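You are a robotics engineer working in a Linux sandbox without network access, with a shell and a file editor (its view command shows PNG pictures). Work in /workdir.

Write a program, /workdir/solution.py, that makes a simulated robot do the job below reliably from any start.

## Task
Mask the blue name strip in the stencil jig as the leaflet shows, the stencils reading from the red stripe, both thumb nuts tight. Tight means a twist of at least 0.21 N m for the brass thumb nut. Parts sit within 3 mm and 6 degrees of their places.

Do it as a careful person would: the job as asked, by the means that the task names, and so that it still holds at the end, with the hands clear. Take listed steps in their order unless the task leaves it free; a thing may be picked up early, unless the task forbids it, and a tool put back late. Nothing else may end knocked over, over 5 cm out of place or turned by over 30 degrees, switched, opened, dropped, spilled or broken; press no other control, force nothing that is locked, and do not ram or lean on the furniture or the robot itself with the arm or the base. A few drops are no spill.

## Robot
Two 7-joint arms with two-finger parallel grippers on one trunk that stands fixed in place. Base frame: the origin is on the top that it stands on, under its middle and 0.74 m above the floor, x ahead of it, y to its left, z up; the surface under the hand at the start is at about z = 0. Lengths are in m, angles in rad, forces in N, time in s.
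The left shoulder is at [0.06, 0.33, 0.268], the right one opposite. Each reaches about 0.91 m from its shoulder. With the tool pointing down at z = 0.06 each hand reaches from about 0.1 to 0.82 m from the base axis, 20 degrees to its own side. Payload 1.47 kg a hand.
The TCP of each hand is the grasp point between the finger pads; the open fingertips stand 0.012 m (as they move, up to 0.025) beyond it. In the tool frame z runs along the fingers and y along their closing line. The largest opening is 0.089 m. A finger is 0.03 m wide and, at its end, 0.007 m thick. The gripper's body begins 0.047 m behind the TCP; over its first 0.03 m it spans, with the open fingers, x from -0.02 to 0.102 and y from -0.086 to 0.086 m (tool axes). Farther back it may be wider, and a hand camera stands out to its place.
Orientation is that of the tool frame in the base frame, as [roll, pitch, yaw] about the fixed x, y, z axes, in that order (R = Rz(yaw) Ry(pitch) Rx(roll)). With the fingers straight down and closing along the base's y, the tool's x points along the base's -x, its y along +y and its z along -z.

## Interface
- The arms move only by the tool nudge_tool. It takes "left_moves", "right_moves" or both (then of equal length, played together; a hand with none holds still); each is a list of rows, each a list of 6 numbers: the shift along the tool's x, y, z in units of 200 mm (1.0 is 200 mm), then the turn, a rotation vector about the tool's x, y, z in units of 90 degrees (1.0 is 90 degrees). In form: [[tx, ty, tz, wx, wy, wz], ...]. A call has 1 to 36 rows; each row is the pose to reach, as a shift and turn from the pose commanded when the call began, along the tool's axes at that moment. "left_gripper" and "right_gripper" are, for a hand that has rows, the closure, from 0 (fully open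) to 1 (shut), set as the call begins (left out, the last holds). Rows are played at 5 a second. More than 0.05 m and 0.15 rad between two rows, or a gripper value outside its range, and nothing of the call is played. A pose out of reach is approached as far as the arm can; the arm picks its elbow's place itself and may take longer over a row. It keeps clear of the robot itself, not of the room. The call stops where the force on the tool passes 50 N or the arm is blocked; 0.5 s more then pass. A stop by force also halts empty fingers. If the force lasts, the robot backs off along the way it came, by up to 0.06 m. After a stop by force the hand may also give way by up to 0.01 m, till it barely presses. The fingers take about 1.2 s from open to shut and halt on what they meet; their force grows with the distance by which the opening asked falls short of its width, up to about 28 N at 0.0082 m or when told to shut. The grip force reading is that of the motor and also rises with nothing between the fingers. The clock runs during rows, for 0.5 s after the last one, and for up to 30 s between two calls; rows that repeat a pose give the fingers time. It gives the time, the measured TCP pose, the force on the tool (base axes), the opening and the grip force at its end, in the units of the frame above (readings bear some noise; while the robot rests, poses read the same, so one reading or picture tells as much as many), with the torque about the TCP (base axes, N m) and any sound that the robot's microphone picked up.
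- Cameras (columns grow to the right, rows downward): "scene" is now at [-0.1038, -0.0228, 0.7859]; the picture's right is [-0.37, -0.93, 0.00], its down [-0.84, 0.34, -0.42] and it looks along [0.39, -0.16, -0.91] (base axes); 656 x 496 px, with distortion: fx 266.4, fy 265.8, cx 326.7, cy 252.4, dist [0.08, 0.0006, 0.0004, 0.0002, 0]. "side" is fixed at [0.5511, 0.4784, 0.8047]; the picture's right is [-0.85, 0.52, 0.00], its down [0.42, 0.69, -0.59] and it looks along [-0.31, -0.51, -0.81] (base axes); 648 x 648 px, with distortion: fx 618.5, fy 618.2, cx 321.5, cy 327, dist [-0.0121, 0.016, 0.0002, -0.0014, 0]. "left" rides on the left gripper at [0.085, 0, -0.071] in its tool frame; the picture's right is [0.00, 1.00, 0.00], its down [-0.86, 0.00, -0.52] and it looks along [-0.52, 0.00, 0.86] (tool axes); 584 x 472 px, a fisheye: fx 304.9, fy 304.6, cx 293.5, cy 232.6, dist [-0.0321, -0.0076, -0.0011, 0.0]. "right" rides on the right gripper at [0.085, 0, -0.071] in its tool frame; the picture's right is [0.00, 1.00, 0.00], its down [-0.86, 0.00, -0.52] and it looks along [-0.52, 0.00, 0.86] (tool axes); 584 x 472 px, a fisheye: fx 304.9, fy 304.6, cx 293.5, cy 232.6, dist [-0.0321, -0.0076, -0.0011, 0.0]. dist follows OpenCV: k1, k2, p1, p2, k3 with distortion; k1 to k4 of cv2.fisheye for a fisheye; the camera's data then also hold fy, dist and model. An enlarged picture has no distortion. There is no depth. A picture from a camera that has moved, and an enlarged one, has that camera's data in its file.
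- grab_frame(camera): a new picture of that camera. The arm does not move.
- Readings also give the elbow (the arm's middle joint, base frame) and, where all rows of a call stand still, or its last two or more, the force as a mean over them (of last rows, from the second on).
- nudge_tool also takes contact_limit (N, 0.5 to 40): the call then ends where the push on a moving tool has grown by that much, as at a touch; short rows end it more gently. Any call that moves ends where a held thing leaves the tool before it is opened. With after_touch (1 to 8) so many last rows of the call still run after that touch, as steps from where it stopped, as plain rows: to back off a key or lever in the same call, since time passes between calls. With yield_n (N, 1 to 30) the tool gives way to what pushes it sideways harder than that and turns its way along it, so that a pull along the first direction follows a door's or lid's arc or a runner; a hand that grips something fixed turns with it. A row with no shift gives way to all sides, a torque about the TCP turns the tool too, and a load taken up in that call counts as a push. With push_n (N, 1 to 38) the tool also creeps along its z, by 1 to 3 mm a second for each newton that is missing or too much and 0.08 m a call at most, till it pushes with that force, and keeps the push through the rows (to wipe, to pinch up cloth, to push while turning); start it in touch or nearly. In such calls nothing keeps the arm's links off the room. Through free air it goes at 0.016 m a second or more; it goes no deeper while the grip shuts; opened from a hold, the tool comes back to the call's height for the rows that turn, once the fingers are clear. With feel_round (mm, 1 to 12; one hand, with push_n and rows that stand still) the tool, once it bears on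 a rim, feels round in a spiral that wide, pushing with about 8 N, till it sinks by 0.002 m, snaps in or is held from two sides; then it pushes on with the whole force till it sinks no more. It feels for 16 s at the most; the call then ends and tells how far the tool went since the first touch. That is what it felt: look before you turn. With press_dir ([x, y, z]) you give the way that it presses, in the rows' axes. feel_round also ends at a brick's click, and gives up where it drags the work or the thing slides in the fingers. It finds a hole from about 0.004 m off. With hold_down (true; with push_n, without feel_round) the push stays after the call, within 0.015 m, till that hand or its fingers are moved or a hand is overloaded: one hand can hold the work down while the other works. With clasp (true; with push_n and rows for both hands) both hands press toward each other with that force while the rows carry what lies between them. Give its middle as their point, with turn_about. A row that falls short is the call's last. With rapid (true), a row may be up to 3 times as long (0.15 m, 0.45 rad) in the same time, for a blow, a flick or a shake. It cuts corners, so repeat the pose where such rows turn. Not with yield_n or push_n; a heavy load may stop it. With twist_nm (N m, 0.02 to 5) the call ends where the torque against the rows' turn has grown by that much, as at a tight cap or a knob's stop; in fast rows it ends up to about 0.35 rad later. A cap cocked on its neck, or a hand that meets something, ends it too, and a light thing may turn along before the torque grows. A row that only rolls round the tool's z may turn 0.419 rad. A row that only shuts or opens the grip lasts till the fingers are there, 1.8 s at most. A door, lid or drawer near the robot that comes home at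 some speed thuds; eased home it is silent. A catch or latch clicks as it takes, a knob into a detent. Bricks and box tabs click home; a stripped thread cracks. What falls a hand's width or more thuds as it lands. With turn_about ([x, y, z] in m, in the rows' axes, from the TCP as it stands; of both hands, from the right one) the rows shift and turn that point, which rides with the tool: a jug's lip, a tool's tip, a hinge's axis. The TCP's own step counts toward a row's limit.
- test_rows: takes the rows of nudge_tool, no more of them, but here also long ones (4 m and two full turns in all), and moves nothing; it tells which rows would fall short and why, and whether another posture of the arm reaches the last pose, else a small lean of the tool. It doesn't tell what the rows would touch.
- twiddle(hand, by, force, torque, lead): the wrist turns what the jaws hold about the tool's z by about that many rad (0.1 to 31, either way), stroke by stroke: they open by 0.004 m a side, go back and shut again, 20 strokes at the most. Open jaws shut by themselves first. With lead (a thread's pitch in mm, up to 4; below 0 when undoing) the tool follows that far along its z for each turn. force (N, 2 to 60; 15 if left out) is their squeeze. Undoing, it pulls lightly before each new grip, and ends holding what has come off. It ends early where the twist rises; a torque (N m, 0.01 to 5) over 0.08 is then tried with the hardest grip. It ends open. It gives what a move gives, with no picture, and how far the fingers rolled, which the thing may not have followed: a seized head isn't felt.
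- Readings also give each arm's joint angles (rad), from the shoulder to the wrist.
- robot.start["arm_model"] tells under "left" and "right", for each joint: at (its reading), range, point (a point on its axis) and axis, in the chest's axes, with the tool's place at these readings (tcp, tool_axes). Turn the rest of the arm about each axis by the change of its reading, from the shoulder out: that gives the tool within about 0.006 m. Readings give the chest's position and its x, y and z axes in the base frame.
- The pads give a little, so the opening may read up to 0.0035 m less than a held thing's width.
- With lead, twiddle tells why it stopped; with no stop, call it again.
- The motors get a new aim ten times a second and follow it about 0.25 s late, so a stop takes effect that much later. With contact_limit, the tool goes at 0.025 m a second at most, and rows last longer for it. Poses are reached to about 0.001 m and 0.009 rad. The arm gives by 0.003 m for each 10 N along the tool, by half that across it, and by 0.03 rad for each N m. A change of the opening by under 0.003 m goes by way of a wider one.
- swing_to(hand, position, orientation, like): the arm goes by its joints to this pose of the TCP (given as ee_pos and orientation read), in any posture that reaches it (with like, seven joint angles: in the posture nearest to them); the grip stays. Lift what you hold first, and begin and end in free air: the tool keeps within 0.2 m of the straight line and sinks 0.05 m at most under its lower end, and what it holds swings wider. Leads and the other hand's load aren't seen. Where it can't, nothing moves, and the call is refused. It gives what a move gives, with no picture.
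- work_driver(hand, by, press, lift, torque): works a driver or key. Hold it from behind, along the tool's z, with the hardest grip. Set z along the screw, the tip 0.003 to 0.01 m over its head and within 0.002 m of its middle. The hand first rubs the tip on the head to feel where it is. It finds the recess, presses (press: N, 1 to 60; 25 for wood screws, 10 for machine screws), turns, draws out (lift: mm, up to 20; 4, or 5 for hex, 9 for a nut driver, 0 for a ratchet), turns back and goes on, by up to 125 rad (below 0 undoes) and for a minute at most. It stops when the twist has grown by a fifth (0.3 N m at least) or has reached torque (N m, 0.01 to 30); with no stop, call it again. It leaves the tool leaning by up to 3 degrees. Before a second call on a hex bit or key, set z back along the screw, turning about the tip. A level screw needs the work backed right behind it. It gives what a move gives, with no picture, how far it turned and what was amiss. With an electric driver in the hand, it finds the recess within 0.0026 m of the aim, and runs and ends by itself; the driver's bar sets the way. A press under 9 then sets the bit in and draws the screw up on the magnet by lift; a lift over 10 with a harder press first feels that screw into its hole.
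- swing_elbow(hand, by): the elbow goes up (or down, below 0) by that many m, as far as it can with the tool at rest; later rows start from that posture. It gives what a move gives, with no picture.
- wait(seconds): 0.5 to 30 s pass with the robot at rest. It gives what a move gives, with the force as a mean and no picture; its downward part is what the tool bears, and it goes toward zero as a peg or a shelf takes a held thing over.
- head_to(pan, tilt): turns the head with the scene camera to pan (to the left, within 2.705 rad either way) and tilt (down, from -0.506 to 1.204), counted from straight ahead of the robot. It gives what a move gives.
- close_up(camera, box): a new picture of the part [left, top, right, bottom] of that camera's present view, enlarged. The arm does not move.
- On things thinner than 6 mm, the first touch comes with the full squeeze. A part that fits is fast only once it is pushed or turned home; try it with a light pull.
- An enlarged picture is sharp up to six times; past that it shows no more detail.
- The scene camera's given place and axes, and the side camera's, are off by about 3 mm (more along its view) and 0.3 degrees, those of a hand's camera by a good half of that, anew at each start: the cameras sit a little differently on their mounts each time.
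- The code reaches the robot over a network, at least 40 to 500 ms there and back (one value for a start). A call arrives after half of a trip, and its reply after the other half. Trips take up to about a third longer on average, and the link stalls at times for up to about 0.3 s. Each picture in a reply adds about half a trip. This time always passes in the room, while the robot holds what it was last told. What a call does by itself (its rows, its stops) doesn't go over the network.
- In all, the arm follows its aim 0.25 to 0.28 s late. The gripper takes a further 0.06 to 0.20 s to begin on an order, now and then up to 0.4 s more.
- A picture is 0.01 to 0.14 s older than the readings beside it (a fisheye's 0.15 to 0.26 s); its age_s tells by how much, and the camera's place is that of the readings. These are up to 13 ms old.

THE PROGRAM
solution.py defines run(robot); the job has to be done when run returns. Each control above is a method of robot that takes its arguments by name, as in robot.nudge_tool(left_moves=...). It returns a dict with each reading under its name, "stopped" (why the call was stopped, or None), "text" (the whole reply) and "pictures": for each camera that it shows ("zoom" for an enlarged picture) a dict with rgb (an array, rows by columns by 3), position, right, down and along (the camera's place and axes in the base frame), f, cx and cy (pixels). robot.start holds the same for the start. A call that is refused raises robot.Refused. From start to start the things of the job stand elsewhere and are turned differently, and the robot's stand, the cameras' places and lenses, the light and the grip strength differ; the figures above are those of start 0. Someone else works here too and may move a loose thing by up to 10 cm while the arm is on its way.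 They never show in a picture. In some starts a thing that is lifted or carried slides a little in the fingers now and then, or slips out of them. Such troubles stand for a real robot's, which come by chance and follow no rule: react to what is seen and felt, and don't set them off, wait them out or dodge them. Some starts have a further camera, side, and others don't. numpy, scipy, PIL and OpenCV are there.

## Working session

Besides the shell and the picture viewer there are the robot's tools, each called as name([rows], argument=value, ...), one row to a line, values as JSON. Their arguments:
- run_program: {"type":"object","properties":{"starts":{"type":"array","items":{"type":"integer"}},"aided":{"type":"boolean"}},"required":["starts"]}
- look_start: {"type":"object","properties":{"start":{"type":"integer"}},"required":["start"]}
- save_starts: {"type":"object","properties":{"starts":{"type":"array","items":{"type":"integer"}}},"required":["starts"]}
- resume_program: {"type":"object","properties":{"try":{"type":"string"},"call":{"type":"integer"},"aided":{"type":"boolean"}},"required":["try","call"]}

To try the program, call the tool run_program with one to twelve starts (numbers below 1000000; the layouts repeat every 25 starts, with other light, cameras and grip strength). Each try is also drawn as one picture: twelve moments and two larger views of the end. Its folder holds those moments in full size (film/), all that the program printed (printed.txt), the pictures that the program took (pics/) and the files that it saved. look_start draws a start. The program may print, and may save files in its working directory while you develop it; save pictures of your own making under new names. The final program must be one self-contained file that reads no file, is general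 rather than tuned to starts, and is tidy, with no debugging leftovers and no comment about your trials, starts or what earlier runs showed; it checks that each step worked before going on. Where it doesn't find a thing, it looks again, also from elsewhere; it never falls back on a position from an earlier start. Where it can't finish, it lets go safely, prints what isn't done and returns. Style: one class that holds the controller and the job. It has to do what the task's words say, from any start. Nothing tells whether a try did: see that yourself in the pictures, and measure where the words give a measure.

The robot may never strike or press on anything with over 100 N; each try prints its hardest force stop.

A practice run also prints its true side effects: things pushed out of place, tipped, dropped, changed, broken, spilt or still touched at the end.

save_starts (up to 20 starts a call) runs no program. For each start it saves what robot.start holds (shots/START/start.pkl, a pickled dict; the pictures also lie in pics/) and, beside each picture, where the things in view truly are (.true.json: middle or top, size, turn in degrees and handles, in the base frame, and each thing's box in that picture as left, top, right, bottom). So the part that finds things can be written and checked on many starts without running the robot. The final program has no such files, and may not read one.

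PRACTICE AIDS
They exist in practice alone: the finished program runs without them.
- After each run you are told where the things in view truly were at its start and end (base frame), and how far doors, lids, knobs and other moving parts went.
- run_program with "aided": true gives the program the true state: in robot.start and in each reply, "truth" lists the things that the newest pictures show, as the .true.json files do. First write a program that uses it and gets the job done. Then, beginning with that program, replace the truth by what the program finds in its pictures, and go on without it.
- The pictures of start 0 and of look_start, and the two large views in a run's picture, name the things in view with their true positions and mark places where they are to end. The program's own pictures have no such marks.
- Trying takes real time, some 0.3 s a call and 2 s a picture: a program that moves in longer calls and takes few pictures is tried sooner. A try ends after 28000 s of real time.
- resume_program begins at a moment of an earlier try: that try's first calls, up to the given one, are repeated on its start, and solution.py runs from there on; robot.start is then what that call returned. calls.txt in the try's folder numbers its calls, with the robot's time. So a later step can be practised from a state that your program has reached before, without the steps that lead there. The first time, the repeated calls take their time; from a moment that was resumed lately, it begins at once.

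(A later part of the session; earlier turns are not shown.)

```bash
cd /workdir && ls && wc -l src/* && cat mk.sh && cat src/a_head.py src/b_kin.py
```

```text
base.py
cam.py
data.py
helpers.py
meas.py
meas2.py
mk.sh
mock.py
mont.py
overlay.py
pics
runs
shots
solution.py
src
start0
t1.py
t10.py
t11.py
t12.py
t13.py
t14.py
t15.py
t2.py
t3.py
t4.py
t5.py
t6.py
t7.py
t8.py
t9.py
tab.py
tail_collect.py
tail_dbg.py
tr.py
v
viz.py
x1.py
  118 src/a_head.py
  191 src/b_kin.py
  120 src/c_motion.py
  103 src/d_pictures.py
  167 src/e_fit.py
  222 src/f_find.py
  146 src/g_plan.py
  199 src/h_job.py
 1266 total
cd /workdir; cat src/[a-y]_*.py tail_dbg.py $1 > solution.py; python -c "import ast;ast.parse(open('solution.py').read())"; wc -l solution.py
"""Masks the blue name strip in the stencil jig, as the leaflet shows.

The strip goes between the pegs, six stencils go over it, the frame goes on the studs and two thumb nuts
clamp it.  Parts are found by colour and shape, then measured by fitting their edges in the hand cameras'
pictures: where they lie, again in the fingers, and once more after they are let go.

Poses are 4x4 matrices in the base frame, lengths are in metres.  The jig's frame has x in the reading
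direction, y away from the red stripe and z up from the table.  A part's frame is at the middle of its box.
"""
import itertools
import time
from collections import Counter

import cv2
import numpy as np
from scipy.sparse.csgraph import dijkstra
from scipy.spatial.transform import Rotation

HANDS = ("left", "right")

# The parts: half sizes, and the places where they belong in the jig's frame.
HALF = {"strip": (0.12, 0.022, 0.0095), "stencil": (0.0195, 0.0265, 0.01),
        "frame": (0.165, 0.04, 0.005), "nut": (0.015, 0.015, 0.0085)}
SMALL = ("stencil", "nut")
LEAFLET = ("arrow", "one", "zero", "zero", "letter", "star")
SLOT_PITCH = 0.04
STUD_X = 0.146
BOARD_TOP = 0.009
SEAT_Z = {"strip": 0.0305, "stencil": 0.033, "frame": 0.048, "nut": 0.0615}
THREAD_LENGTH = 0.0075
THREAD_PITCH_MM = 1.25

# The leaflet's steps: the kind of part, its name and its place along the jig.
STEPS = [("strip", "strip", 0.0), *[("stencil", name, (slot - 2.5) * SLOT_PITCH) for slot, name in enumerate(LEAFLET)],
         ("frame", "frame", 0.0), ("nut", "nut", -STUD_X), ("nut", "nut", STUD_X)]

# The places in the jig's frame from over which the parts are looked for.
LOOKOUTS = [(-0.25, -0.08), (0.25, -0.08), (0, -0.22), (0, 0.05), (-0.25, -0.28), (0.25, -0.28), (-0.42, 0.1),
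            (0.42, 0.1)]

# The stencils' cut-outs in millimetres, upright as they are read.
GLYPHS = {"arrow": [[(-9, -13), (12, 0), (-9, 13)]],
          "one": [[(5, 14), (-1, 14), (-8, 8), (-8, 3), (-1, 7), (-1, -14), (5, -14)]],
          "zero": [[(side * x, side * y) for x, y in ((1.5, -14), (6, -14), (11, -9), (11, 9), (6, 14), (1.5, 14),
                                                      (1.5, 9), (6, 6.5), (6, -6.5), (1.5, -9))] for side in (1, -1)],
          "letter": [[(-11, -14), (-5, -14), (-5, 14), (-11, 14)],
                     [(-3, 0), (5, -14), (12, -14), (4, 0), (12, 14), (5, 14)]],
          "star": [[(0, 13.3), (-4, 4.3), (-13.8, 3.3), (-6.3, -3.3), (-8.5, -12.9), (0, -8), (8.5, -12.9),
                    (6.3, -3.3), (13.8, 3.3), (4, 4.3)]]}

# Weights on the logarithms of red, green and blue that set each thing off from its surroundings.
CUES = {"stripe": (1.5, -1.5, 0), "strip": (-2, 0, 2), "stencil": (-2, 4, -2), "nut": (-2, 4, -2),
        "frame": (-3.5, 0, 0)}

# How a loose part may lie, as turns about its x and y: flat, leaning on an edge, on a side or upside down.
ATTITUDES = {"strip": [(0, 0), (0.25, 0), (-0.25, 0), (1.57, 0)], "frame": [(0, 0), (0.22, 0), (-0.22, 0)],
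             "stencil": [*itertools.product((0, 0.28, -0.28), repeat=2), (1.57, 0), (-1.57, 0), (0, 1.3), (0, -1.3),
                         (0, 1.8), (0, -1.8), (3.14, 0)],
             "nut": [(0, 0), (0.5, 0), (-0.5, 0), (1.57, 0), (-1.57, 0), (3.14, 0)]}

# How far a fit searches for edges, round by round: first by colour, then for edges of any sort.
FINE = (0.002, 0.001, 0.001, 0.0005, 0.0005)
RADII = {"strip": ((0.008, 0.005, 0.003), FINE), "stencil": ((0.003, 0.002), FINE), "nut": ((0.003, 0.002), FINE),
         "frame": ((), (0.006, 0.006, 0.004, 0.003) + FINE)}

# How far a fit may move a part from where it starts, as shifts and turns: a loose one, and one in the fingers.
LOOSE = (0.01, 0.01, 0.01, 0.2, 0.2, 0.2)
IN_FINGERS = {"strip": (0.005, 0.0005, 0.002, 0.01, 0.1, 0.005), "stencil": (0.005, 0.0005, 0.005, 0.02, 0.1, 0.01),
              "frame": (0.005, 0.0005, 0.002, 0.01, 0.1, 0.005), "nut": (0.003, 0.0005, 0.001, 0.02, 0.1, 0.1)}

# Slides in the fingers from which a fit starts, as a shift and a turn about the closing line.
SLIDES = [((x, 0, z), turn) for turn in (0, 0.15, -0.15) for z in (0, 0.005) for x in (0, 0.006, -0.006)]

# Where a part is aimed beside its seat, try by try.
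DITHERS = [(0, 0), (0, 0), (0.0007, 0.0007), (-0.0007, -0.0007), (0.0007, -0.0007), (-0.0007, 0.0007)]

# Fixed things round the jig, in its frame: (middle, half size, lean about x).
ROOM = [((0, 0, -0.1), (3, 3, 0.1), 0),                     # table
        ((0, 0.1, 0.0045), (0.37, 0.265, 0.0045), 0),       # work board
        ((0, 0.335, 0.087), (0.212, 0.103, 0.161), -0.524),  # leaflet
        ((0, 0.57, 0), (3, 0.2, 3), 0),                     # wall behind the leaflet
        ((0.89, 0, 0), (0.2, 3, 3), 0),                     # wall to the right
        ((0.32, -0.11, 0.013), (0.05, 0.006, 0.004), 0),    # the frame's rests
        ((0.32, 0.15, 0.013), (0.05, 0.006, 0.004), 0),
        ((0, 0, 0.011), (0.17, 0.055, 0.011), 0),           # jig plate
        ((0, 0, 0.008), (0.181, 0.066, 0.008), 0),          # corner blocks
        ((0, 0, 0.026), (0.129, 0.033, 0.004), 0),          # pegs and end bars
        ((-STUD_X, 0, 0.032), (0.011, 0.011, 0.011), 0),    # spacers
        ((STUD_X, 0, 0.032), (0.011, 0.011, 0.011), 0),
        ((-STUD_X, 0, 0.05), (0.004, 0.004, 0.013), 0),     # studs
        ((STUD_X, 0, 0.05), (0.004, 0.004, 0.013), 0)]

# The head's pole between the arms, in the base frame: (middle, half size, lean about y).
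POLE = [((0, 0, 0.025), (0.052, 0.052, 0.025), 0), ((-0.019, 0, 0.075), (0.091, 0.03, 0.035), 0),
        ((-0.085, 0, 0.41), (0.022, 0.022, 0.31), -0.245), ((-0.16, 0, 0.8), (0.12, 0.12, 0.12), 0)]

# Balls that cover the upright right arm, from its foot: (link, x, y, z, radius).  The left is its mirror.
LIMBS = np.array([
    (0, 0, 0, -0.01, 0.066), (0, 0, 0, 0.05, 0.053), (0, 0, 0, 0.095, 0.053), (0, 0, 0, 0.14, 0.053),
    (0, 0, 0, 0.185, 0.053), (1, 0, 0, 0.23, 0.053), (1, 0, 0, 0.268, 0.055), (1, 0, 0.045, 0.268, 0.052),
    (2, 0, 0.095, 0.268, 0.055), (2, 0, 0.105, 0.32, 0.047), (2, 0, 0.09, 0.375, 0.047),
    (2, 0, 0.035, 0.41, 0.05), (2, 0, 0, 0.45, 0.05), (3, 0.01, 0, 0.5, 0.05), (3, 0.0525, 0.03, 0.561, 0.05),
    (4, 0.0525, -0.05, 0.561, 0.05), (4, 0.025, -0.06, 0.615, 0.047), (4, -0.005, -0.04, 0.665, 0.047),
    (4, -0.025, 0, 0.715, 0.048), (5, -0.025, -0.01, 0.77, 0.046), (5, -0.02, -0.055, 0.81, 0.042),
    (5, -0.02, -0.065, 0.86, 0.04), (5, -0.025, -0.05, 0.9035, 0.044), (6, -0.025, 0, 0.9035, 0.045),
    (6, -0.025, 0.045, 0.9035, 0.045), (6, -0.07, 0.035, 0.9, 0.043), (6, -0.101, 0, 0.89, 0.045),
    (6, -0.101, 0, 0.935, 0.043), (6, -0.101, 0, 0.975, 0.042)])
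PARKED = np.array([-2.8, -0.35, 0, 0.9, 0, 2.59, 0])

# The gripper, in the tool's frame.
OPENING = 0.089
RETREAT = {"strip": 0.17, "stencil": 0.08, "frame": 0.17, "nut": 0.08}
PALM = np.array([(0, 0.022, -0.08, 0.036), (0, -0.022, -0.08, 0.036), (0, 0.014, -0.125, 0.043),
                 (0, -0.014, -0.125, 0.043), (0.092, 0, -0.08, 0.02), (0.062, 0, -0.103, 0.018),
                 (-0.038, 0, -0.1, 0.027)])
CAMERA_PLACE = np.array([0.085, 0, -0.07])
CAMERA_AXES = np.array([[0, -0.8558, -0.5173], [1, 0, 0], [0, -0.5173, 0.8558]])
ANGLES = np.linspace(0, 1.45, 1500)


class StencilJob:
    """The controller of the two arms, and the job."""

    def __init__(self, robot):
        self.robot = robot
        self.state = robot.start
        self.arms = {hand: self.read_arm(hand) for hand in HANDS}
        self.aim = {hand: self.tool(hand) for hand in HANDS}
        self.mount = {hand: np.eye(4) for hand in HANDS}
        self.held = {hand: None for hand in HANDS}
        self.models = self.build_models()
        self.jig = None
        self.loose = []
        self.seated = []

    # ------------------------------------------------------------------ geometry

    @staticmethod
    def pose(place=(0, 0, 0), turn=(0, 0, 0)):
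        """A pose from a place and a rotation vector or matrix."""
        result = np.eye(4)
        turn = np.asarray(turn, float)
        result[:3, :3] = turn if turn.ndim == 2 else cv2.Rodrigues(turn)[0]
        result[:3, 3] = place
        return result

    @staticmethod
    def apply(pose, points):
        return np.asarray(points) @ pose[:3, :3].T + pose[:3, 3]

    @staticmethod
    def between(first, second):
        """The shift and the rotation vector from one pose to another, in the axes of the first."""
        step = np.linalg.inv(first) @ second
        return np.r_[step[:3, 3], Rotation.from_matrix(step[:3, :3]).as_rotvec()]

    def raised(self, pose, height):
        return self.pose((0, 0, height)) @ pose

    def pointing_down(self, place, yaw, lean=0.0):
        """A tool pose with the camera on the side that yaw gives; lean turns the camera's view downward."""
        return self.pose(place, (0, 0, yaw)) @ self.pose(turn=(np.pi, 0, 0)) @ self.pose(turn=(0, lean, 0))

    # ------------------------------------------------------------------ kinematics

    def read_arm(self, hand):
        """The joints' twists, the tool and the covering balls of an arm, for all joints at zero."""
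        start = self.robot.start
        model = start["arm_model"][hand]
        chest = self.pose(start["chest position"], np.array(start["chest axes"], float).T)
        axes = np.array(model["axis"]) @ chest[:3, :3].T
        axes /= np.linalg.norm(axes, axis=1)[:, None]
        points = self.apply(chest, model["point"])
        back = np.eye(4)
        twists = np.zeros((7, 4, 4))
        for i in range(7):
            axis, point = back[:3, :3] @ axes[i], self.apply(back, points[i])
            twists[i, :3, :3] = np.cross(np.eye(3), axis)
            twists[i, :3, 3] = np.cross(point, axis)
            back = self.pose(point, -model["at"][i] * axis) @ self.pose(-point) @ back
        axes_now = Rotation.from_matrix(np.array(model["tool_axes"]).T).as_matrix()
        foot = points[0] * (1, 1, 0)
        side = 1 if hand == "right" else -1
        return {"twists": twists, "tool": back @ chest @ self.pose(model["tcp"], axes_now), "foot": foot,
                "side": side, "range": np.array(model["range"]), "balls": foot + LIMBS[:, 1:4] * (1, side, 1)}

    def links(self, hand, joints):
        """For each posture the poses of the eight links, and the tool's."""
        arm = self.arms[hand]
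        angle = np.atleast_2d(joints)[:, :, None, None]
        steps = np.eye(4) + np.sin(angle) * arm["twists"] + (1 - np.cos(angle)) * (arm["twists"] @ arm["twists"])
        frames = [np.broadcast_to(np.eye(4), (len(angle), 4, 4))]
        for i in range(7):
            frames.append(frames[-1] @ steps[:, i])
        return np.stack(frames, 1), frames[-1] @ arm["tool"]

    def converge(self, hand, targets, joints):
        """Damped least squares from the given postures; returns them and whether each reached its target."""
        arm = self.arms[hand]
        axes = arm["twists"][:, [2, 0, 1], [1, 2, 0]]
        points = np.cross(axes, arm["twists"][:, :3, 3])
        low, high = arm["range"][:, 0] + 0.08, arm["range"][:, 1] - 0.08
        for _ in range(30):
            frames, tools = self.links(hand, joints)
            turn = Rotation.from_matrix(targets[:, :3, :3] @ tools[:, :3, :3].transpose(0, 2, 1)).as_rotvec()
            error = np.c_[targets[:, :3, 3] - tools[:, :3, 3], 0.3 * turn]
            axis = np.einsum("njab,jb->nja", frames[:, :7, :3, :3], axes)
            point = np.einsum("njab,jb->nja", frames[:, :7, :3, :3], points) + frames[:, :7, :3, 3]
            jacobian = np.concatenate([np.cross(axis, tools[:, None, :3, 3] - point), 0.3 * axis], 2)
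            jacobian[(joints <= low) | (joints >= high)] *= 0.1
            square = jacobian.transpose(0, 2, 1) @ jacobian + 1e-4 * np.eye(6)
            step = (jacobian @ np.linalg.solve(square, error[:, :, None]))[:, :, 0]
            step /= np.maximum(1, np.abs(step).max(1) / 0.4)[:, None]
            joints = np.clip(joints + step, low, high)
        return joints, np.linalg.norm(error, axis=1) < 2e-4

    def postures(self, hand, targets):
        """Several postures for each tool pose, with the elbow in different places, and their costs."""
        arm = self.arms[hand]
        targets = np.array(targets)
        swivels = np.array([(0, 0.1), (0.7, 0.4), (-0.7, 0.4), (1.5, 0.6), (-1.5, 0.6), (0.9, -0.6), (-0.9, -0.6)])
        wrist = targets[:, :3, 3] - 0.2 * targets[:, :3, 2] - arm["foot"]
        seeds = np.zeros((len(targets), len(swivels), 7))
        seeds[..., 0] = arm["side"] * np.arctan2(wrist[:, 1:2], wrist[:, :1]) + swivels[:, 0]
        seeds[..., 1], seeds[..., 2], seeds[..., 3], seeds[..., 5] = swivels[:, 1], -swivels[:, 0], 2.0, 1.0
        seeds = seeds.reshape(-1, 7)
        goals = np.repeat(targets, len(swivels), 0)
        rest = self.links(hand, seeds)[1][:, :3, :3].transpose(0, 2, 1) @ goals[:, :3, :3]
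        seeds[:, 6] = arm["side"] * np.arctan2(rest[:, 1, 0] - rest[:, 0, 1], rest[:, 0, 0] + rest[:, 1, 1])
        joints, reached = self.converge(hand, goals, np.clip(seeds, -2.8, 2.8))
        room = np.minimum(joints - arm["range"][:, 0], arm["range"][:, 1] - joints)
        cost = (0.3 * np.abs(joints[:, 2]) + 0.3 * np.abs(joints[:, 4]) + 0.1 * np.abs(joints[:, 6])
                + 4 * np.maximum(0, 0.45 - room).sum(1) + 3 * np.maximum(0, 0.7 - joints[:, 3]))
        cost[~reached] = np.inf
        return joints.reshape(len(targets), -1, 7), cost.reshape(len(targets), -1)

    # ------------------------------------------------------------------ clearance

    @staticmethod
    def fingertip(width):
        """How far the fingertips stand beyond the tool's point at this opening."""
        return np.sqrt(0.055 ** 2 - (width / 2 - 0.009) ** 2) - 0.03

    def gripper_balls(self, width):
        tip, gap = self.fingertip(width), width / 2
        finger = [(x, gap + 0.0035, tip - 0.0035, 0.0038) for x in (-0.012, -0.004, 0.004, 0.012)]
        finger += [(x, gap + 0.006, tip - depth, 0.007) for x in (-0.009, 0, 0.009) for depth in (0.014, 0.027)]
        finger += [(0, gap + 0.014, tip - 0.047, 0.019), (0, gap + 0.021, -0.067, 0.021)]
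        return np.vstack([finger, np.array(finger) * (1, -1, 1, 1), PALM])

    def part_balls(self, kind, pose):
        half = np.array(HALF[kind])
        radius = half[2]
        spans = [np.linspace(radius - h, h - radius, int(h / 0.012) + 2) for h in half[:2]]
        points = self.apply(pose, [(x, y, 0) for x in spans[0] for y in spans[1][[0, -1]]])
        return np.c_[points, np.full(len(points), radius + 0.001)]

    def obstacles(self, skip=()):
        """Everything that stands still, as boxes: their inverse poses and half sizes."""
        boxes = [(self.pose(middle, (0, lean, 0)), half) for middle, half, lean in POLE]
        if self.jig is None:
            boxes += [(self.pose(), (3, 3, 0.1)), (self.pose((1.45, 0, 0)), (1, 3, 0.29))]
        else:
            boxes += [(self.jig @ self.pose(middle, (lean, 0, 0)), half) for middle, half, lean in ROOM]
        boxes += [(part["pose"], HALF[part["kind"]]) for part in self.loose + self.seated
                  if not any(part is other for other in skip)]
        return np.linalg.inv([pose for pose, _ in boxes]), np.array([half for _, half in boxes])

    @staticmethod
    def gaps(centres, radii, boxes):
        """For each set of balls its least distance from the boxes."""
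        inverse, half = boxes
        local = centres @ inverse[:, :3, :3].reshape(-1, 3).T + inverse[:, :3, 3].ravel()
        outside = np.maximum(np.abs(local) - half.ravel(), 0).reshape(*centres.shape[:2], -1, 3)
        return (np.sqrt(np.einsum("...i,...i", outside, outside).min(2)) - radii).min(1)

    def tool_gaps(self, tools, balls, boxes):
        tools = np.asarray(tools)
        centres = balls[:, :3] @ tools[:, :3, :3].transpose(0, 2, 1) + tools[:, None, :3, 3]
        return self.gaps(centres, balls[:, 3], boxes)

    def arm_balls(self, hand, joints, hand_balls):
        """The middles of the balls that cover an arm in each posture, and their radii."""
        frames, tools = self.links(hand, joints)
        frames = frames[:, LIMBS[:, 0].astype(int)]
        limbs = np.einsum("nsab,sb->nsa", frames[..., :3, :3], self.arms[hand]["balls"]) + frames[..., :3, 3]
        ends = hand_balls[:, :3] @ tools[:, :3, :3].transpose(0, 2, 1) + tools[:, None, :3, 3]
        return np.concatenate([limbs, ends], 1), np.r_[LIMBS[:, 4], hand_balls[:, 3]]

    def carried_balls(self, hand):
        balls = self.gripper_balls(self.state[hand + "_grip_width"])
        part = self.held[hand]
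        return balls if part is None else np.vstack([balls, self.part_balls(part["kind"], part["in_hand"])])

    def clearance(self, hand, joints, hand_balls, boxes, other_joints=None):
        """For each posture the least gap to the room, to the other arm and to the arm's own lower links."""
        centres, radii = self.arm_balls(hand, joints, hand_balls)
        link = np.r_[LIMBS[:, 0], np.full(len(hand_balls), 8)]
        padded = radii + np.where(link < 8, 0.012, 0)
        gap = self.gaps(centres[:, link >= 2], padded[link >= 2], boxes)
        other = HANDS[hand == "left"]
        others, other_radii = self.arm_balls(other, self.joints(other) if other_joints is None else other_joints,
                                             self.carried_balls(other))
        for mine, theirs, size in ((link >= 2, others, other_radii + 0.008),
                                   (link >= 6, centres[:, link <= 2], radii[link <= 2] - 0.004)):
            square = ((centres[:, mine] ** 2).sum(2)[:, :, None] + (theirs ** 2).sum(2)[:, None]
                      - 2 * centres[:, mine] @ theirs.transpose(0, 2, 1))
            gap = np.minimum(gap, (np.sqrt(np.abs(square)) - size - padded[mine, None]).min((1, 2)))
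        return gap
```

```bash
cd /workdir && cat src/c_motion.py src/d_pictures.py src/e_fit.py
```

```text
    # ------------------------------------------------------------------ motion

    def tool(self, hand):
        turn = Rotation.from_euler("xyz", self.state[hand + "_orientation"]).as_matrix()
        return self.pose(self.state[hand + "_ee_pos"], turn)

    def joints(self, hand):
        return np.array(self.state[hand + "_joint angles"], float)

    @staticmethod
    def steps(first, second):
        """Postures along the straight way in joint space."""
        count = int(np.abs(second - first) @ (0.6, 0.6, 0.4, 0.4, 0.25, 0.25, 0.15) / 0.03) + 3
        return np.linspace(first, second, count)

    def route(self, hand, goal):
        """Postures through which the arm reaches the goal without touching anything, or None."""
        start, balls, boxes = self.joints(hand), self.carried_balls(hand), self.obstacles()
        ends = np.array([start, goal])
        near_ends = np.minimum(self.clearance(hand, ends, balls, boxes) - 0.002, 0.012)

        def free(first, second):
            way = self.steps(first, second)
            distance = np.abs(way[:, None] - ends).max(2)
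            needed = np.minimum((near_ends + 0.04 * distance).min(1), 0.012)
            return (self.clearance(hand, way, balls, boxes) >= needed).all()

        if free(start, goal):
            return [goal]
        lifted = [self.raised(tool, height) for tool in self.links(hand, ends)[1] for height in (0.05, 0.12, 0.25)]
        above, reached = self.converge(hand, np.array(lifted), np.repeat(ends, 3, 0))
        folded = [(turn, shoulder, 0, elbow, 0, np.pi - shoulder - elbow, wrist)
                  for turn in (start[0], (start[0] + goal[0]) / 2, goal[0], 0.2)
                  for shoulder, elbow in ((-0.9, 2.6), (-0.6, 2.0), (-0.2, 2.3), (-0.35, 0.9), (0.1, 1.8), (0, 1.2))
                  for wrist in (start[6], (start[6] + goal[6]) / 2, goal[6])]
        vias = np.vstack([above[reached], folded])
        nodes = np.vstack([ends, vias[self.clearance(hand, vias, balls, boxes) > 0.012]])
        lengths = np.linalg.norm((nodes[:, None] - nodes) * (1, 1, 1, 1, 0.6, 0.6, 0.4), axis=2) + 0.3
        lengths[0, 1] = lengths[1, 0] = 0
        checked = set()
        for _ in range(400):
            before = dijkstra(lengths, indices=1, return_predecessors=True)[1]
            if before[0] < 0:
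                return None
            path = [0]
            while path[-1] != 1:
                path.append(before[path[-1]])
            for a, b in zip(path, path[1:]):
                if (a, b) not in checked and not free(nodes[a], nodes[b]):
                    lengths[a, b] = lengths[b, a] = 0
                    break
                checked.add((a, b))
            else:
                return list(nodes[path[1:]])
        return None

    def swing(self, hand, goal):
        """Goes straight in joint space, in pieces over which the tool stays near a straight line."""
        way = self.steps(self.joints(hand), goal)
        tools = self.links(hand, way)[1]
        places = tools[:, :3, 3]
        bow = np.linalg.norm(places - np.linspace(places[0], places[-1], len(way)), axis=1).max()
        if bow > 0.14 or places[:, 2].min() < min(places[0, 2], places[-1, 2]) - 0.03:
            return self.swing(hand, way[len(way) // 2]) and self.swing(hand, goal)
        try:
            self.state = self.robot.swing_to(
                hand=hand, position=places[-1].tolist(), like=goal.tolist(),
                orientation=Rotation.from_matrix(tools[-1, :3, :3]).as_euler("xyz").tolist())
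        except self.robot.Refused:
            return False
        return self.arrived(hand, tools[-1])

    def arrived(self, hand, target):
        """Tells whether the last move reached its target, and notes where the arm now aims."""
        error = self.between(self.tool(hand), target)
        there = not self.state["stopped"] and np.linalg.norm(error[:3]) < 0.004 and np.linalg.norm(error[3:]) < 0.04
        self.aim[hand] = target if there else self.tool(hand)
        return there

    def travel(self, hand, goal):
        path = self.route(hand, goal)
        return path is not None and all(self.swing(hand, joints) for joints in path)

    def nudge(self, hand, poses, **options):
        """Plays tool poses as rows."""
        units = np.repeat([0.2, np.pi / 2], 3)
        options[hand + "_moves"] = [(self.between(self.aim[hand], pose) / units).tolist() for pose in poses]
        self.state = self.robot.nudge_tool(**options)
        return self.arrived(hand, poses[-1])

    def glide(self, hand, target, stride=0.025, **options):
        """Moves the tool along a straight line; false where a touch or the arm's reach ended the move."""
        whole = self.between(self.aim[hand], target)
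        count = int(max(np.linalg.norm(whole[:3]) / stride, np.linalg.norm(whole[3:]) / 0.1)) + 1
        poses = [self.aim[hand] @ self.pose(*np.split(whole * (i + 1) / count, 2)) for i in range(count)]
        return all(self.nudge(hand, poses[i:i + 36], **options) for i in range(0, count, 36))

    def set_opening(self, hand, width):
        closure = float(np.clip(1 - width / OPENING, 0, 1))
        self.nudge(hand, [self.aim[hand]] * 2, **{hand + "_gripper": closure})

    def make_way(self, hand):
        """Parks the other arm."""
        other = HANDS[hand == "left"]
        return np.abs(self.joints(other) - PARKED).max() < 0.1 or self.travel(other, PARKED)

    def free_postures(self, hand, tools, balls, boxes):
        """For each tool pose the best posture that touches nothing once the other arm is parked, and its cost."""
        joints, cost = self.postures(hand, tools)
        found = np.isfinite(cost)
        if found.any():
            gap = self.clearance(hand, joints[found], balls, boxes, PARKED)
            limbs = self.clearance(hand, joints[found], PALM, boxes, PARKED)
            cost[found] += np.where(gap > 0.0005, 40 * np.maximum(0, 0.025 - limbs), np.inf)
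        best = np.arange(len(cost)), cost.argmin(1)
        return joints[best], cost[best]

    def effort(self, hand, joints):
        return 0.15 * np.abs(joints - self.joints(hand)).max(-1)

    # ------------------------------------------------------------------ pictures

    def view(self, camera, picture):
        """A picture with its camera's data, ready for use."""
        axes = Rotation.from_matrix(np.array([picture["right"], picture["down"], picture["along"]]).T).as_matrix()
        rgb = cv2.GaussianBlur(np.asarray(picture["rgb"], np.float32), (0, 0), 0.7)
        k, reach = picture.get("dist"), np.tan(ANGLES)
        if picture.get("model") == "fisheye":
            reach = ANGLES * (1 + k[0] * ANGLES ** 2 + k[1] * ANGLES ** 4 + k[2] * ANGLES ** 6)
        elif k is not None:
            reach = np.maximum.accumulate(reach * (1 + k[0] * reach ** 2 + k[1] * reach ** 4))
        return {"camera": camera, "given": self.pose(picture["position"], axes), "rgb": rgb, "reach": reach,
                "focal": np.array([picture["f"], picture.get("fy", picture["f"])]),
                "centre": np.array([picture["cx"], picture["cy"]]), "size": np.array(rgb.shape[1::-1]),
                "round": picture.get("model") == "fisheye", "opening": self.state.get(camera + "_grip_width")}

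    def eye(self, view):
        """The pose of the camera that took a view."""
        return view["given"] @ self.mount.get(view["camera"], np.eye(4))

    def project(self, view, points):
        local = self.apply(np.linalg.inv(self.eye(view)), points)
        radius = np.hypot(local[..., 0], local[..., 1]) + 1e-9
        reach = np.interp(np.arctan2(radius, local[..., 2]), ANGLES, view["reach"])
        return local[..., :2] * (reach / radius)[..., None] * view["focal"] + view["centre"]

    def rays(self, view, spots):
        flat = (np.asarray(spots, float) - view["centre"]) / view["focal"]
        reach = np.linalg.norm(flat, axis=-1, keepdims=True) + 1e-9
        angle = np.interp(reach, view["reach"], ANGLES)
        return np.concatenate([flat / reach * np.sin(angle), np.cos(angle)], -1) @ self.eye(view)[:3, :3].T

    def ground(self, view, spots, height):
        """Where the lines of sight through some spots of a picture meet a level plane."""
        rays, eye = self.rays(view, spots), self.eye(view)[:3, 3]
        return eye + rays * ((height - eye[2]) / np.minimum(rays[..., 2:], -0.01))

    @staticmethod
    def colours(view, spots):
        spots = spots.astype(np.float32)
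        return cv2.remap(view["rgb"], spots[..., 0], spots[..., 1], cv2.INTER_LINEAR, borderMode=cv2.BORDER_REPLICATE)

    @staticmethod
    def cue(kind, rgb):
        """How much colours look like those of a kind of part; glare counts toward brass."""
        glare = np.clip((rgb[..., :2].min(-1) - 235) / 15, 0, 1) if kind == "nut" else 0
        return np.log(rgb + 10) @ np.array(CUES[kind], np.float32) + glare

    def in_sight(self, view, points):
        """Whether points lie within a picture and are not behind the gripper that carries its camera."""
        spots = self.project(view, points)
        seen = ((spots > 3) & (spots < view["size"] - 4)).all(-1)
        if view["camera"] in HANDS:
            eye = self.eye(view)
            tool = view["given"] @ np.linalg.inv(self.pose(CAMERA_PLACE, CAMERA_AXES))
            gap, tip = view["opening"] / 2, self.fingertip(view["opening"])
            boxes = [(-0.03, 0.03, -0.1, 0.1, -0.12, -0.045)]
            for side in (1, -1):
                boxes += [(-0.016, 0.016, *sorted(side * np.array([gap + 0.0005, gap + 0.014])), -0.05, tip + 0.001),
                          (-0.02, 0.02, *sorted(side * np.array([gap + 0.004, gap + 0.045])), -0.08, tip - 0.034)]
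            solids = self.solids([(self.rectangle(*box[:4]), *box[4:]) for box in boxes])
            seen &= ~self.blocked(solids, tool, points, eye[:3, 3])
            if view["round"]:
                seen &= np.linalg.norm(spots - view["centre"], axis=-1) < 0.97 * view["focal"][0]
        return seen

    def photo(self, camera):
        time.sleep(0.3)
        return self.view(camera, self.robot.grab_frame(camera=camera)["pictures"][camera])

    def zoom(self, camera, points):
        """An enlarged picture of the part of a hand camera's view that holds these points."""
        whole = self.view(camera, self.robot.start["pictures"][camera])
        whole["given"] = self.tool(camera) @ self.pose(CAMERA_PLACE, CAMERA_AXES)
        spots = self.project(whole, points)
        side = np.ptp(spots, axis=0).max() + 12
        if side > 330:
            return self.photo(camera)
        side = max(side, 90)
        corner = np.clip((spots.min(0) + spots.max(0) - side) / 2, 0, whole["size"] - side - 1)
        time.sleep(0.3)
        reply = self.robot.close_up(camera=camera, box=[int(v) for v in (*corner, *(corner + side))])
        return self.view(camera, reply["pictures"]["zoom"])

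    def look_at(self, point, distance, hands=HANDS, yaws=None):
        """Brings a hand's camera to where it sees a point from above; returns that hand, or None."""
        yaws = np.arange(12) * np.pi / 6 if yaws is None else yaws
        boxes, choices = self.obstacles(), []
        for penalty, lean, slant in ((0, 0.25, 0.2), (0.3, 0, 0.45), (1.0, -0.25, 0.7), (0.8, 0.54, -0.15)):
            sight = np.array([-np.sin(slant + lean), 0, np.cos(slant + lean)])
            line = CAMERA_PLACE + np.arange(0.03, distance - 0.07, 0.02)[:, None] * sight
            balls = np.vstack([self.gripper_balls(OPENING) + (0, 0, 0, 0.015), np.c_[line, np.full(len(line), 0.02)]])
            back = self.pose(-CAMERA_PLACE - distance * sight)
            tools = [self.pointing_down(point, yaw, lean) @ back for yaw in yaws]
            for hand in hands:
                joints, cost = self.free_postures(hand, tools, balls, boxes)
                cost = cost + penalty + self.effort(hand, joints)
                choices += [(c, hand, q) for c, q in zip(cost, joints) if np.isfinite(c)]
        for _, hand, joints in sorted(choices, key=lambda choice: choice[0])[:4]:
            if self.make_way(hand) and self.travel(hand, joints):
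                return hand
        return None

    # ------------------------------------------------------------------ shapes and their edges

    @staticmethod
    def rectangle(x0, x1, y0, y1):
        return np.array([(x0, y0), (x1, y0), (x1, y1), (x0, y1)], float)

    @staticmethod
    def polygon(x, radius, corners=16):
        angles = (np.arange(corners) + 0.5) * 2 * np.pi / corners
        return np.c_[x + radius * np.cos(angles), radius * np.sin(angles)]

    @staticmethod
    def solids(prisms):
        """The bounding planes of convex prisms (outline, bottom, top), and where each prism's planes begin."""
        planes = []
        for outline, bottom, top in prisms:
            sides = np.roll(outline, -1, 0) - outline
            normals = sides[:, ::-1] * (1, -1) / np.linalg.norm(sides, axis=1)[:, None]
            walls = np.c_[normals, np.zeros(len(sides)), (normals * outline).sum(1)]
            planes.append(np.vstack([walls, (0, 0, 1, top), (0, 0, -1, -bottom)]))
        return np.vstack(planes), np.cumsum([0] + [len(group) for group in planes[:-1]])

    def blocked(self, solids, pose, points, eye, beyond=0.0):
        """Whether the lines of sight to points, carried on by a share beyond them, pass through solids."""
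        planes, starts = solids
        inverse = np.linalg.inv(pose)
        here = self.apply(inverse, points) @ planes[:, :3].T - planes[:, 3] + 0.0002
        slope = self.apply(inverse, eye) @ planes[:, :3].T - planes[:, 3] + 0.0002 - here
        crossing = -here / np.where(np.abs(slope) < 1e-9, 1e-9, slope)
        enter = np.maximum.reduceat(np.where(slope <= -1e-9, crossing, -beyond), starts, -1)
        leave = np.minimum.reduceat(np.where(slope > -1e-9, crossing, 1), starts, -1)
        return (enter < leave).any(-1)

    def model(self, kind, prisms, spacing, holes=(), body=None):
        """Points along the edges of prisms (outline, bottom, top, weight) and round the mouths of their holes."""
        rows = []

        def add(first, second, normal, other, weight):
            length = np.linalg.norm(np.subtract(second, first))
            count = int(length / spacing) + 1
            weight *= min(1.0, 1.5 * length / count / spacing, np.sqrt(12 / count))
            for share in (np.arange(count) + 0.5) / count:
                rows.append([*(np.array(first) * (1 - share) + np.array(second) * share),
                             *np.subtract(second, first) / length, *normal, *other, weight])

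        up = np.array([0, 0, 1.0])
        for outline, bottom, top, weight in [*prisms, *[(ring[::-1], None, z, w) for ring, z, w in holes]]:
            ahead = np.roll(outline, -1, 0)
            normals = np.cross(np.c_[ahead - outline, np.zeros(len(outline))], up)
            normals /= np.linalg.norm(normals, axis=1)[:, None]
            for i, (a, b) in enumerate(zip(outline, ahead)):
                add((*a, top), (*b, top), normals[i], up * (np.sign(top) if bottom is None else 1), weight)
                if bottom is not None and top - bottom > 0.001:
                    add((*a, bottom), (*b, bottom), normals[i], -up, 0.4 * weight)
                    add((*a, bottom), (*a, top), normals[i], normals[i - 1], 0.4 * weight)
        rows = np.array(rows)
        return {"kind": kind, "points": rows[:, :3], "along": rows[:, 3:6], "normals": rows[:, 6:12].reshape(-1, 2, 3),
                "weight": rows[:, 12], "solids": self.solids([prism[:3] for prism in body or prisms]),
                "bodies": [np.array([(*xy, z) for xy in prism[0] for z in prism[1:3]]) for prism in body or prisms]}

    def build_models(self):
        box, ring = self.rectangle, self.polygon
        stencil = [(box(-0.0195, 0.0195, -0.0265, 0.0265), 0.007, 0.01, 1),
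                   (box(-0.0145, 0.0145, 0.0226, 0.0263), -0.0095, 0.007, 0.25),
                   (box(-0.0145, 0.0145, -0.0263, -0.0226), -0.0095, 0.007, 0.25)]
        bars = [side * bar for side in (1, -1)
                for bar in (box(-0.1644, 0.1644, 0.019, 0.0398), box(0.1167, 0.1644, -0.0398, 0.0398))]
        stripe = (box(-0.1403, 0.1403, -0.052, -0.044), 0.0208, 0.0211, 1)
        jig = [stripe, (box(-0.1693, 0.1693, -0.0544, 0.0544), 0.009, 0.0208, 0.6)]
        for x in (-1, 1):
            jig += [(box(0.1245 * x - 0.0037, 0.1245 * x + 0.0037, -0.0192, 0.0192), 0.0208, 0.028, 1),
                    (ring(STUD_X * x, 0.011), 0.0208, 0.0427, 2)]
        models = {
            "stripe": self.model("stripe", [stripe], 0.004),
            "jig": self.model("stripe", jig, 0.005),
            "strip": self.model("strip", [(box(-0.1193, 0.1193, -0.0214, 0.0214), -0.0095, 0.0095, 1)], 0.005),
            "stencil": self.model("stencil", stencil, 0.003),
            "frame": self.model("frame", [(box(-0.1644, 0.1644, -0.0398, 0.0398), -0.005, 0.005, 1)], 0.006,
                                [(box(-0.1167, 0.1167, -0.019, 0.019), 0.005, 1), (ring(STUD_X, 0.005, 8), 0.005, 2),
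                                 (ring(-STUD_X, 0.005, 8), 0.005, 2)], [(bar, -0.005, 0.005) for bar in bars]),
            "nut": self.model("nut", [(ring(0, 0.0146, 12), -0.0035, 0.0085, 1), (ring(0, 0.009), -0.0085, -0.003, 1)],
                              0.002, [(ring(0, 0.0045, 12), 0.0085, 0.6), (ring(0, 0.0045, 12), -0.0085, 0.6)])}
        for name, rings in GLYPHS.items():
            holes = [(np.array(outline) / 1000, 0.01, 1) for outline in rings]
            models[name] = self.model("stencil", stencil, 0.003, holes)
            models[name + " glyph"] = self.model("stencil", [], 0.002, holes, stencil)
        return models

    def edge_offsets(self, view, model, pose, radius, by_colour):
        """For the visible points of a model: how far across its edge the nearest edge of the picture lies.

        By colour, only the outline is used, and only steps away from the part's own colour count.
        Returns the points, the directions across, the offsets, the size of a pixel there and the weights.
        """
        eye = self.eye(view)[:3, 3]
        points, normals = self.apply(pose, model["points"]), model["normals"] @ pose[:3, :3].T
        sight = (eye - points) / np.linalg.norm(eye - points, axis=1)[:, None]
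        across = np.cross(model["along"] @ pose[:3, :3].T, sight)
        length = np.linalg.norm(across, axis=1)
        across *= (np.sign((across * normals.sum(1)).sum(1)) / (length + 1e-9))[:, None]
        facing = (normals * sight[:, None]).sum(2)
        use = (facing.max(1) > 0.03) & (length > 0.25)
        use &= (facing.min(1) < 0) | ((normals[:, 0] * normals[:, 1]).sum(1) < 0.5)
        use[use] = self.in_sight(view, points[use]) & ~self.blocked(model["solids"], pose, points[use], eye)
        for solids, where in view.get("blockers", ()):
            use[use] = ~self.blocked(solids, where, points[use], eye)
        if by_colour:
            use[use] = ~self.blocked(model["solids"], pose, points[use] + 0.0002 * across[use], eye, 1.0)
        points, across, weight = points[use], across[use], model["weight"][use]
        if len(points) < 8:
            return points, across, np.full(len(points), np.nan), np.ones(len(points)), weight
        spots = self.project(view, points)
        drift = (self.project(view, points + 1e-4 * across) - spots) / 1e-4
        pixel = 1 / (np.linalg.norm(drift, axis=1) + 1e-6)
        offsets = np.arange(-12, 13) * np.maximum(radius / 10, 0.6 * pixel)[:, None]
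        profile = self.colours(view, spots[:, None] + offsets[..., None] * drift[:, None])
        if by_colour:
            cue = self.cue(model["kind"], profile)
            step, least = cue[:, :-2] - cue[:, 2:], 0.04
        else:
            step = np.linalg.norm(profile[:, :-2] - profile[:, 2:], axis=2)
            step, least = step / (profile.mean((1, 2))[:, None] + 25), 0.035
        before, peak, after = step[:, :-2], step[:, 1:-1], step[:, 2:]
        offsets = offsets[:, 2:-2]
        nearness = np.exp(-0.5 * (offsets / np.maximum(0.7 * radius, 1.2 * pixel)[:, None]) ** 2)
        merit = np.where((peak >= before) & (peak > after) & (peak > least), np.abs(peak) ** 0.7 * nearness, 0)
        best = np.arange(len(points)), merit.argmax(1)
        shift = 0.5 * (before - after)[best] / np.minimum((before - 2 * peak + after)[best], -1e-9)
        found = offsets[best] + shift * (offsets[:, 1] - offsets[:, 0])
        return points, across, np.where(merit[best] > 0, found, np.nan), pixel, weight

    @staticmethod
    def leverage(frame, points, across):
        """How the edges' offsets answer to shifts and turns in a frame's axes."""
        return np.c_[across @ frame[:3, :3], np.cross(points - frame[:3, 3], across) @ frame[:3, :3]]

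    @staticmethod
    def solve(lever, edges, radius, spread, strayed):
        """The step that best takes up the edges' offsets, leaving out missing edges and playing down far ones."""
        offsets, pixel, weight = edges[2:]
        noise, stiffness = np.hypot(0.4 * pixel, 0.12 * radius), 1 / np.array(spread, float) ** 2
        step = np.zeros(len(stiffness))
        for _ in range(4):
            trust = 0.3 * weight / noise ** 2 / (1 + ((offsets - lever @ step) / (2 * noise)) ** 2) ** 1.5
            weighted = lever.T * np.nan_to_num(trust)
            step = np.linalg.solve(weighted @ lever + np.diag(stiffness),
                                   weighted @ np.nan_to_num(offsets) - stiffness * strayed)
        return step

    def refine(self, view, model, pose, spread, coarse=(), fine=(), axes=None):
        """Moves a model onto a picture's edges, first by colour and then by all edges, for each search radius.

        The spread tells how far it may stray, in shifts and turns of the given axes or else of its own.
        """
        first = frame = self.pose(pose[:3, 3], pose[:3, :3] if axes is None else axes)
        for by_colour, radius in [(True, r) for r in coarse] + [(False, r) for r in fine]:
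            edges = self.edge_offsets(view, model, frame @ np.linalg.inv(first) @ pose, radius, by_colour)
            step = self.solve(self.leverage(frame, *edges[:2]), edges, radius, spread, self.between(first, frame))
            frame = frame @ self.pose(step[:3], step[3:])
        return frame @ np.linalg.inv(first) @ pose

    def agreement(self, view, model, pose):
        """The share of a model's visible edges that a picture bears out."""
        _, _, offsets, pixel, weight = self.edge_offsets(view, model, pose, 0.0005, False)
        good = np.nan_to_num(np.exp(-0.5 * (offsets / np.hypot(0.7 * pixel, 0.0002)) ** 2))
        return good @ weight / (weight.sum() + 0.02 * model["weight"].sum())
```

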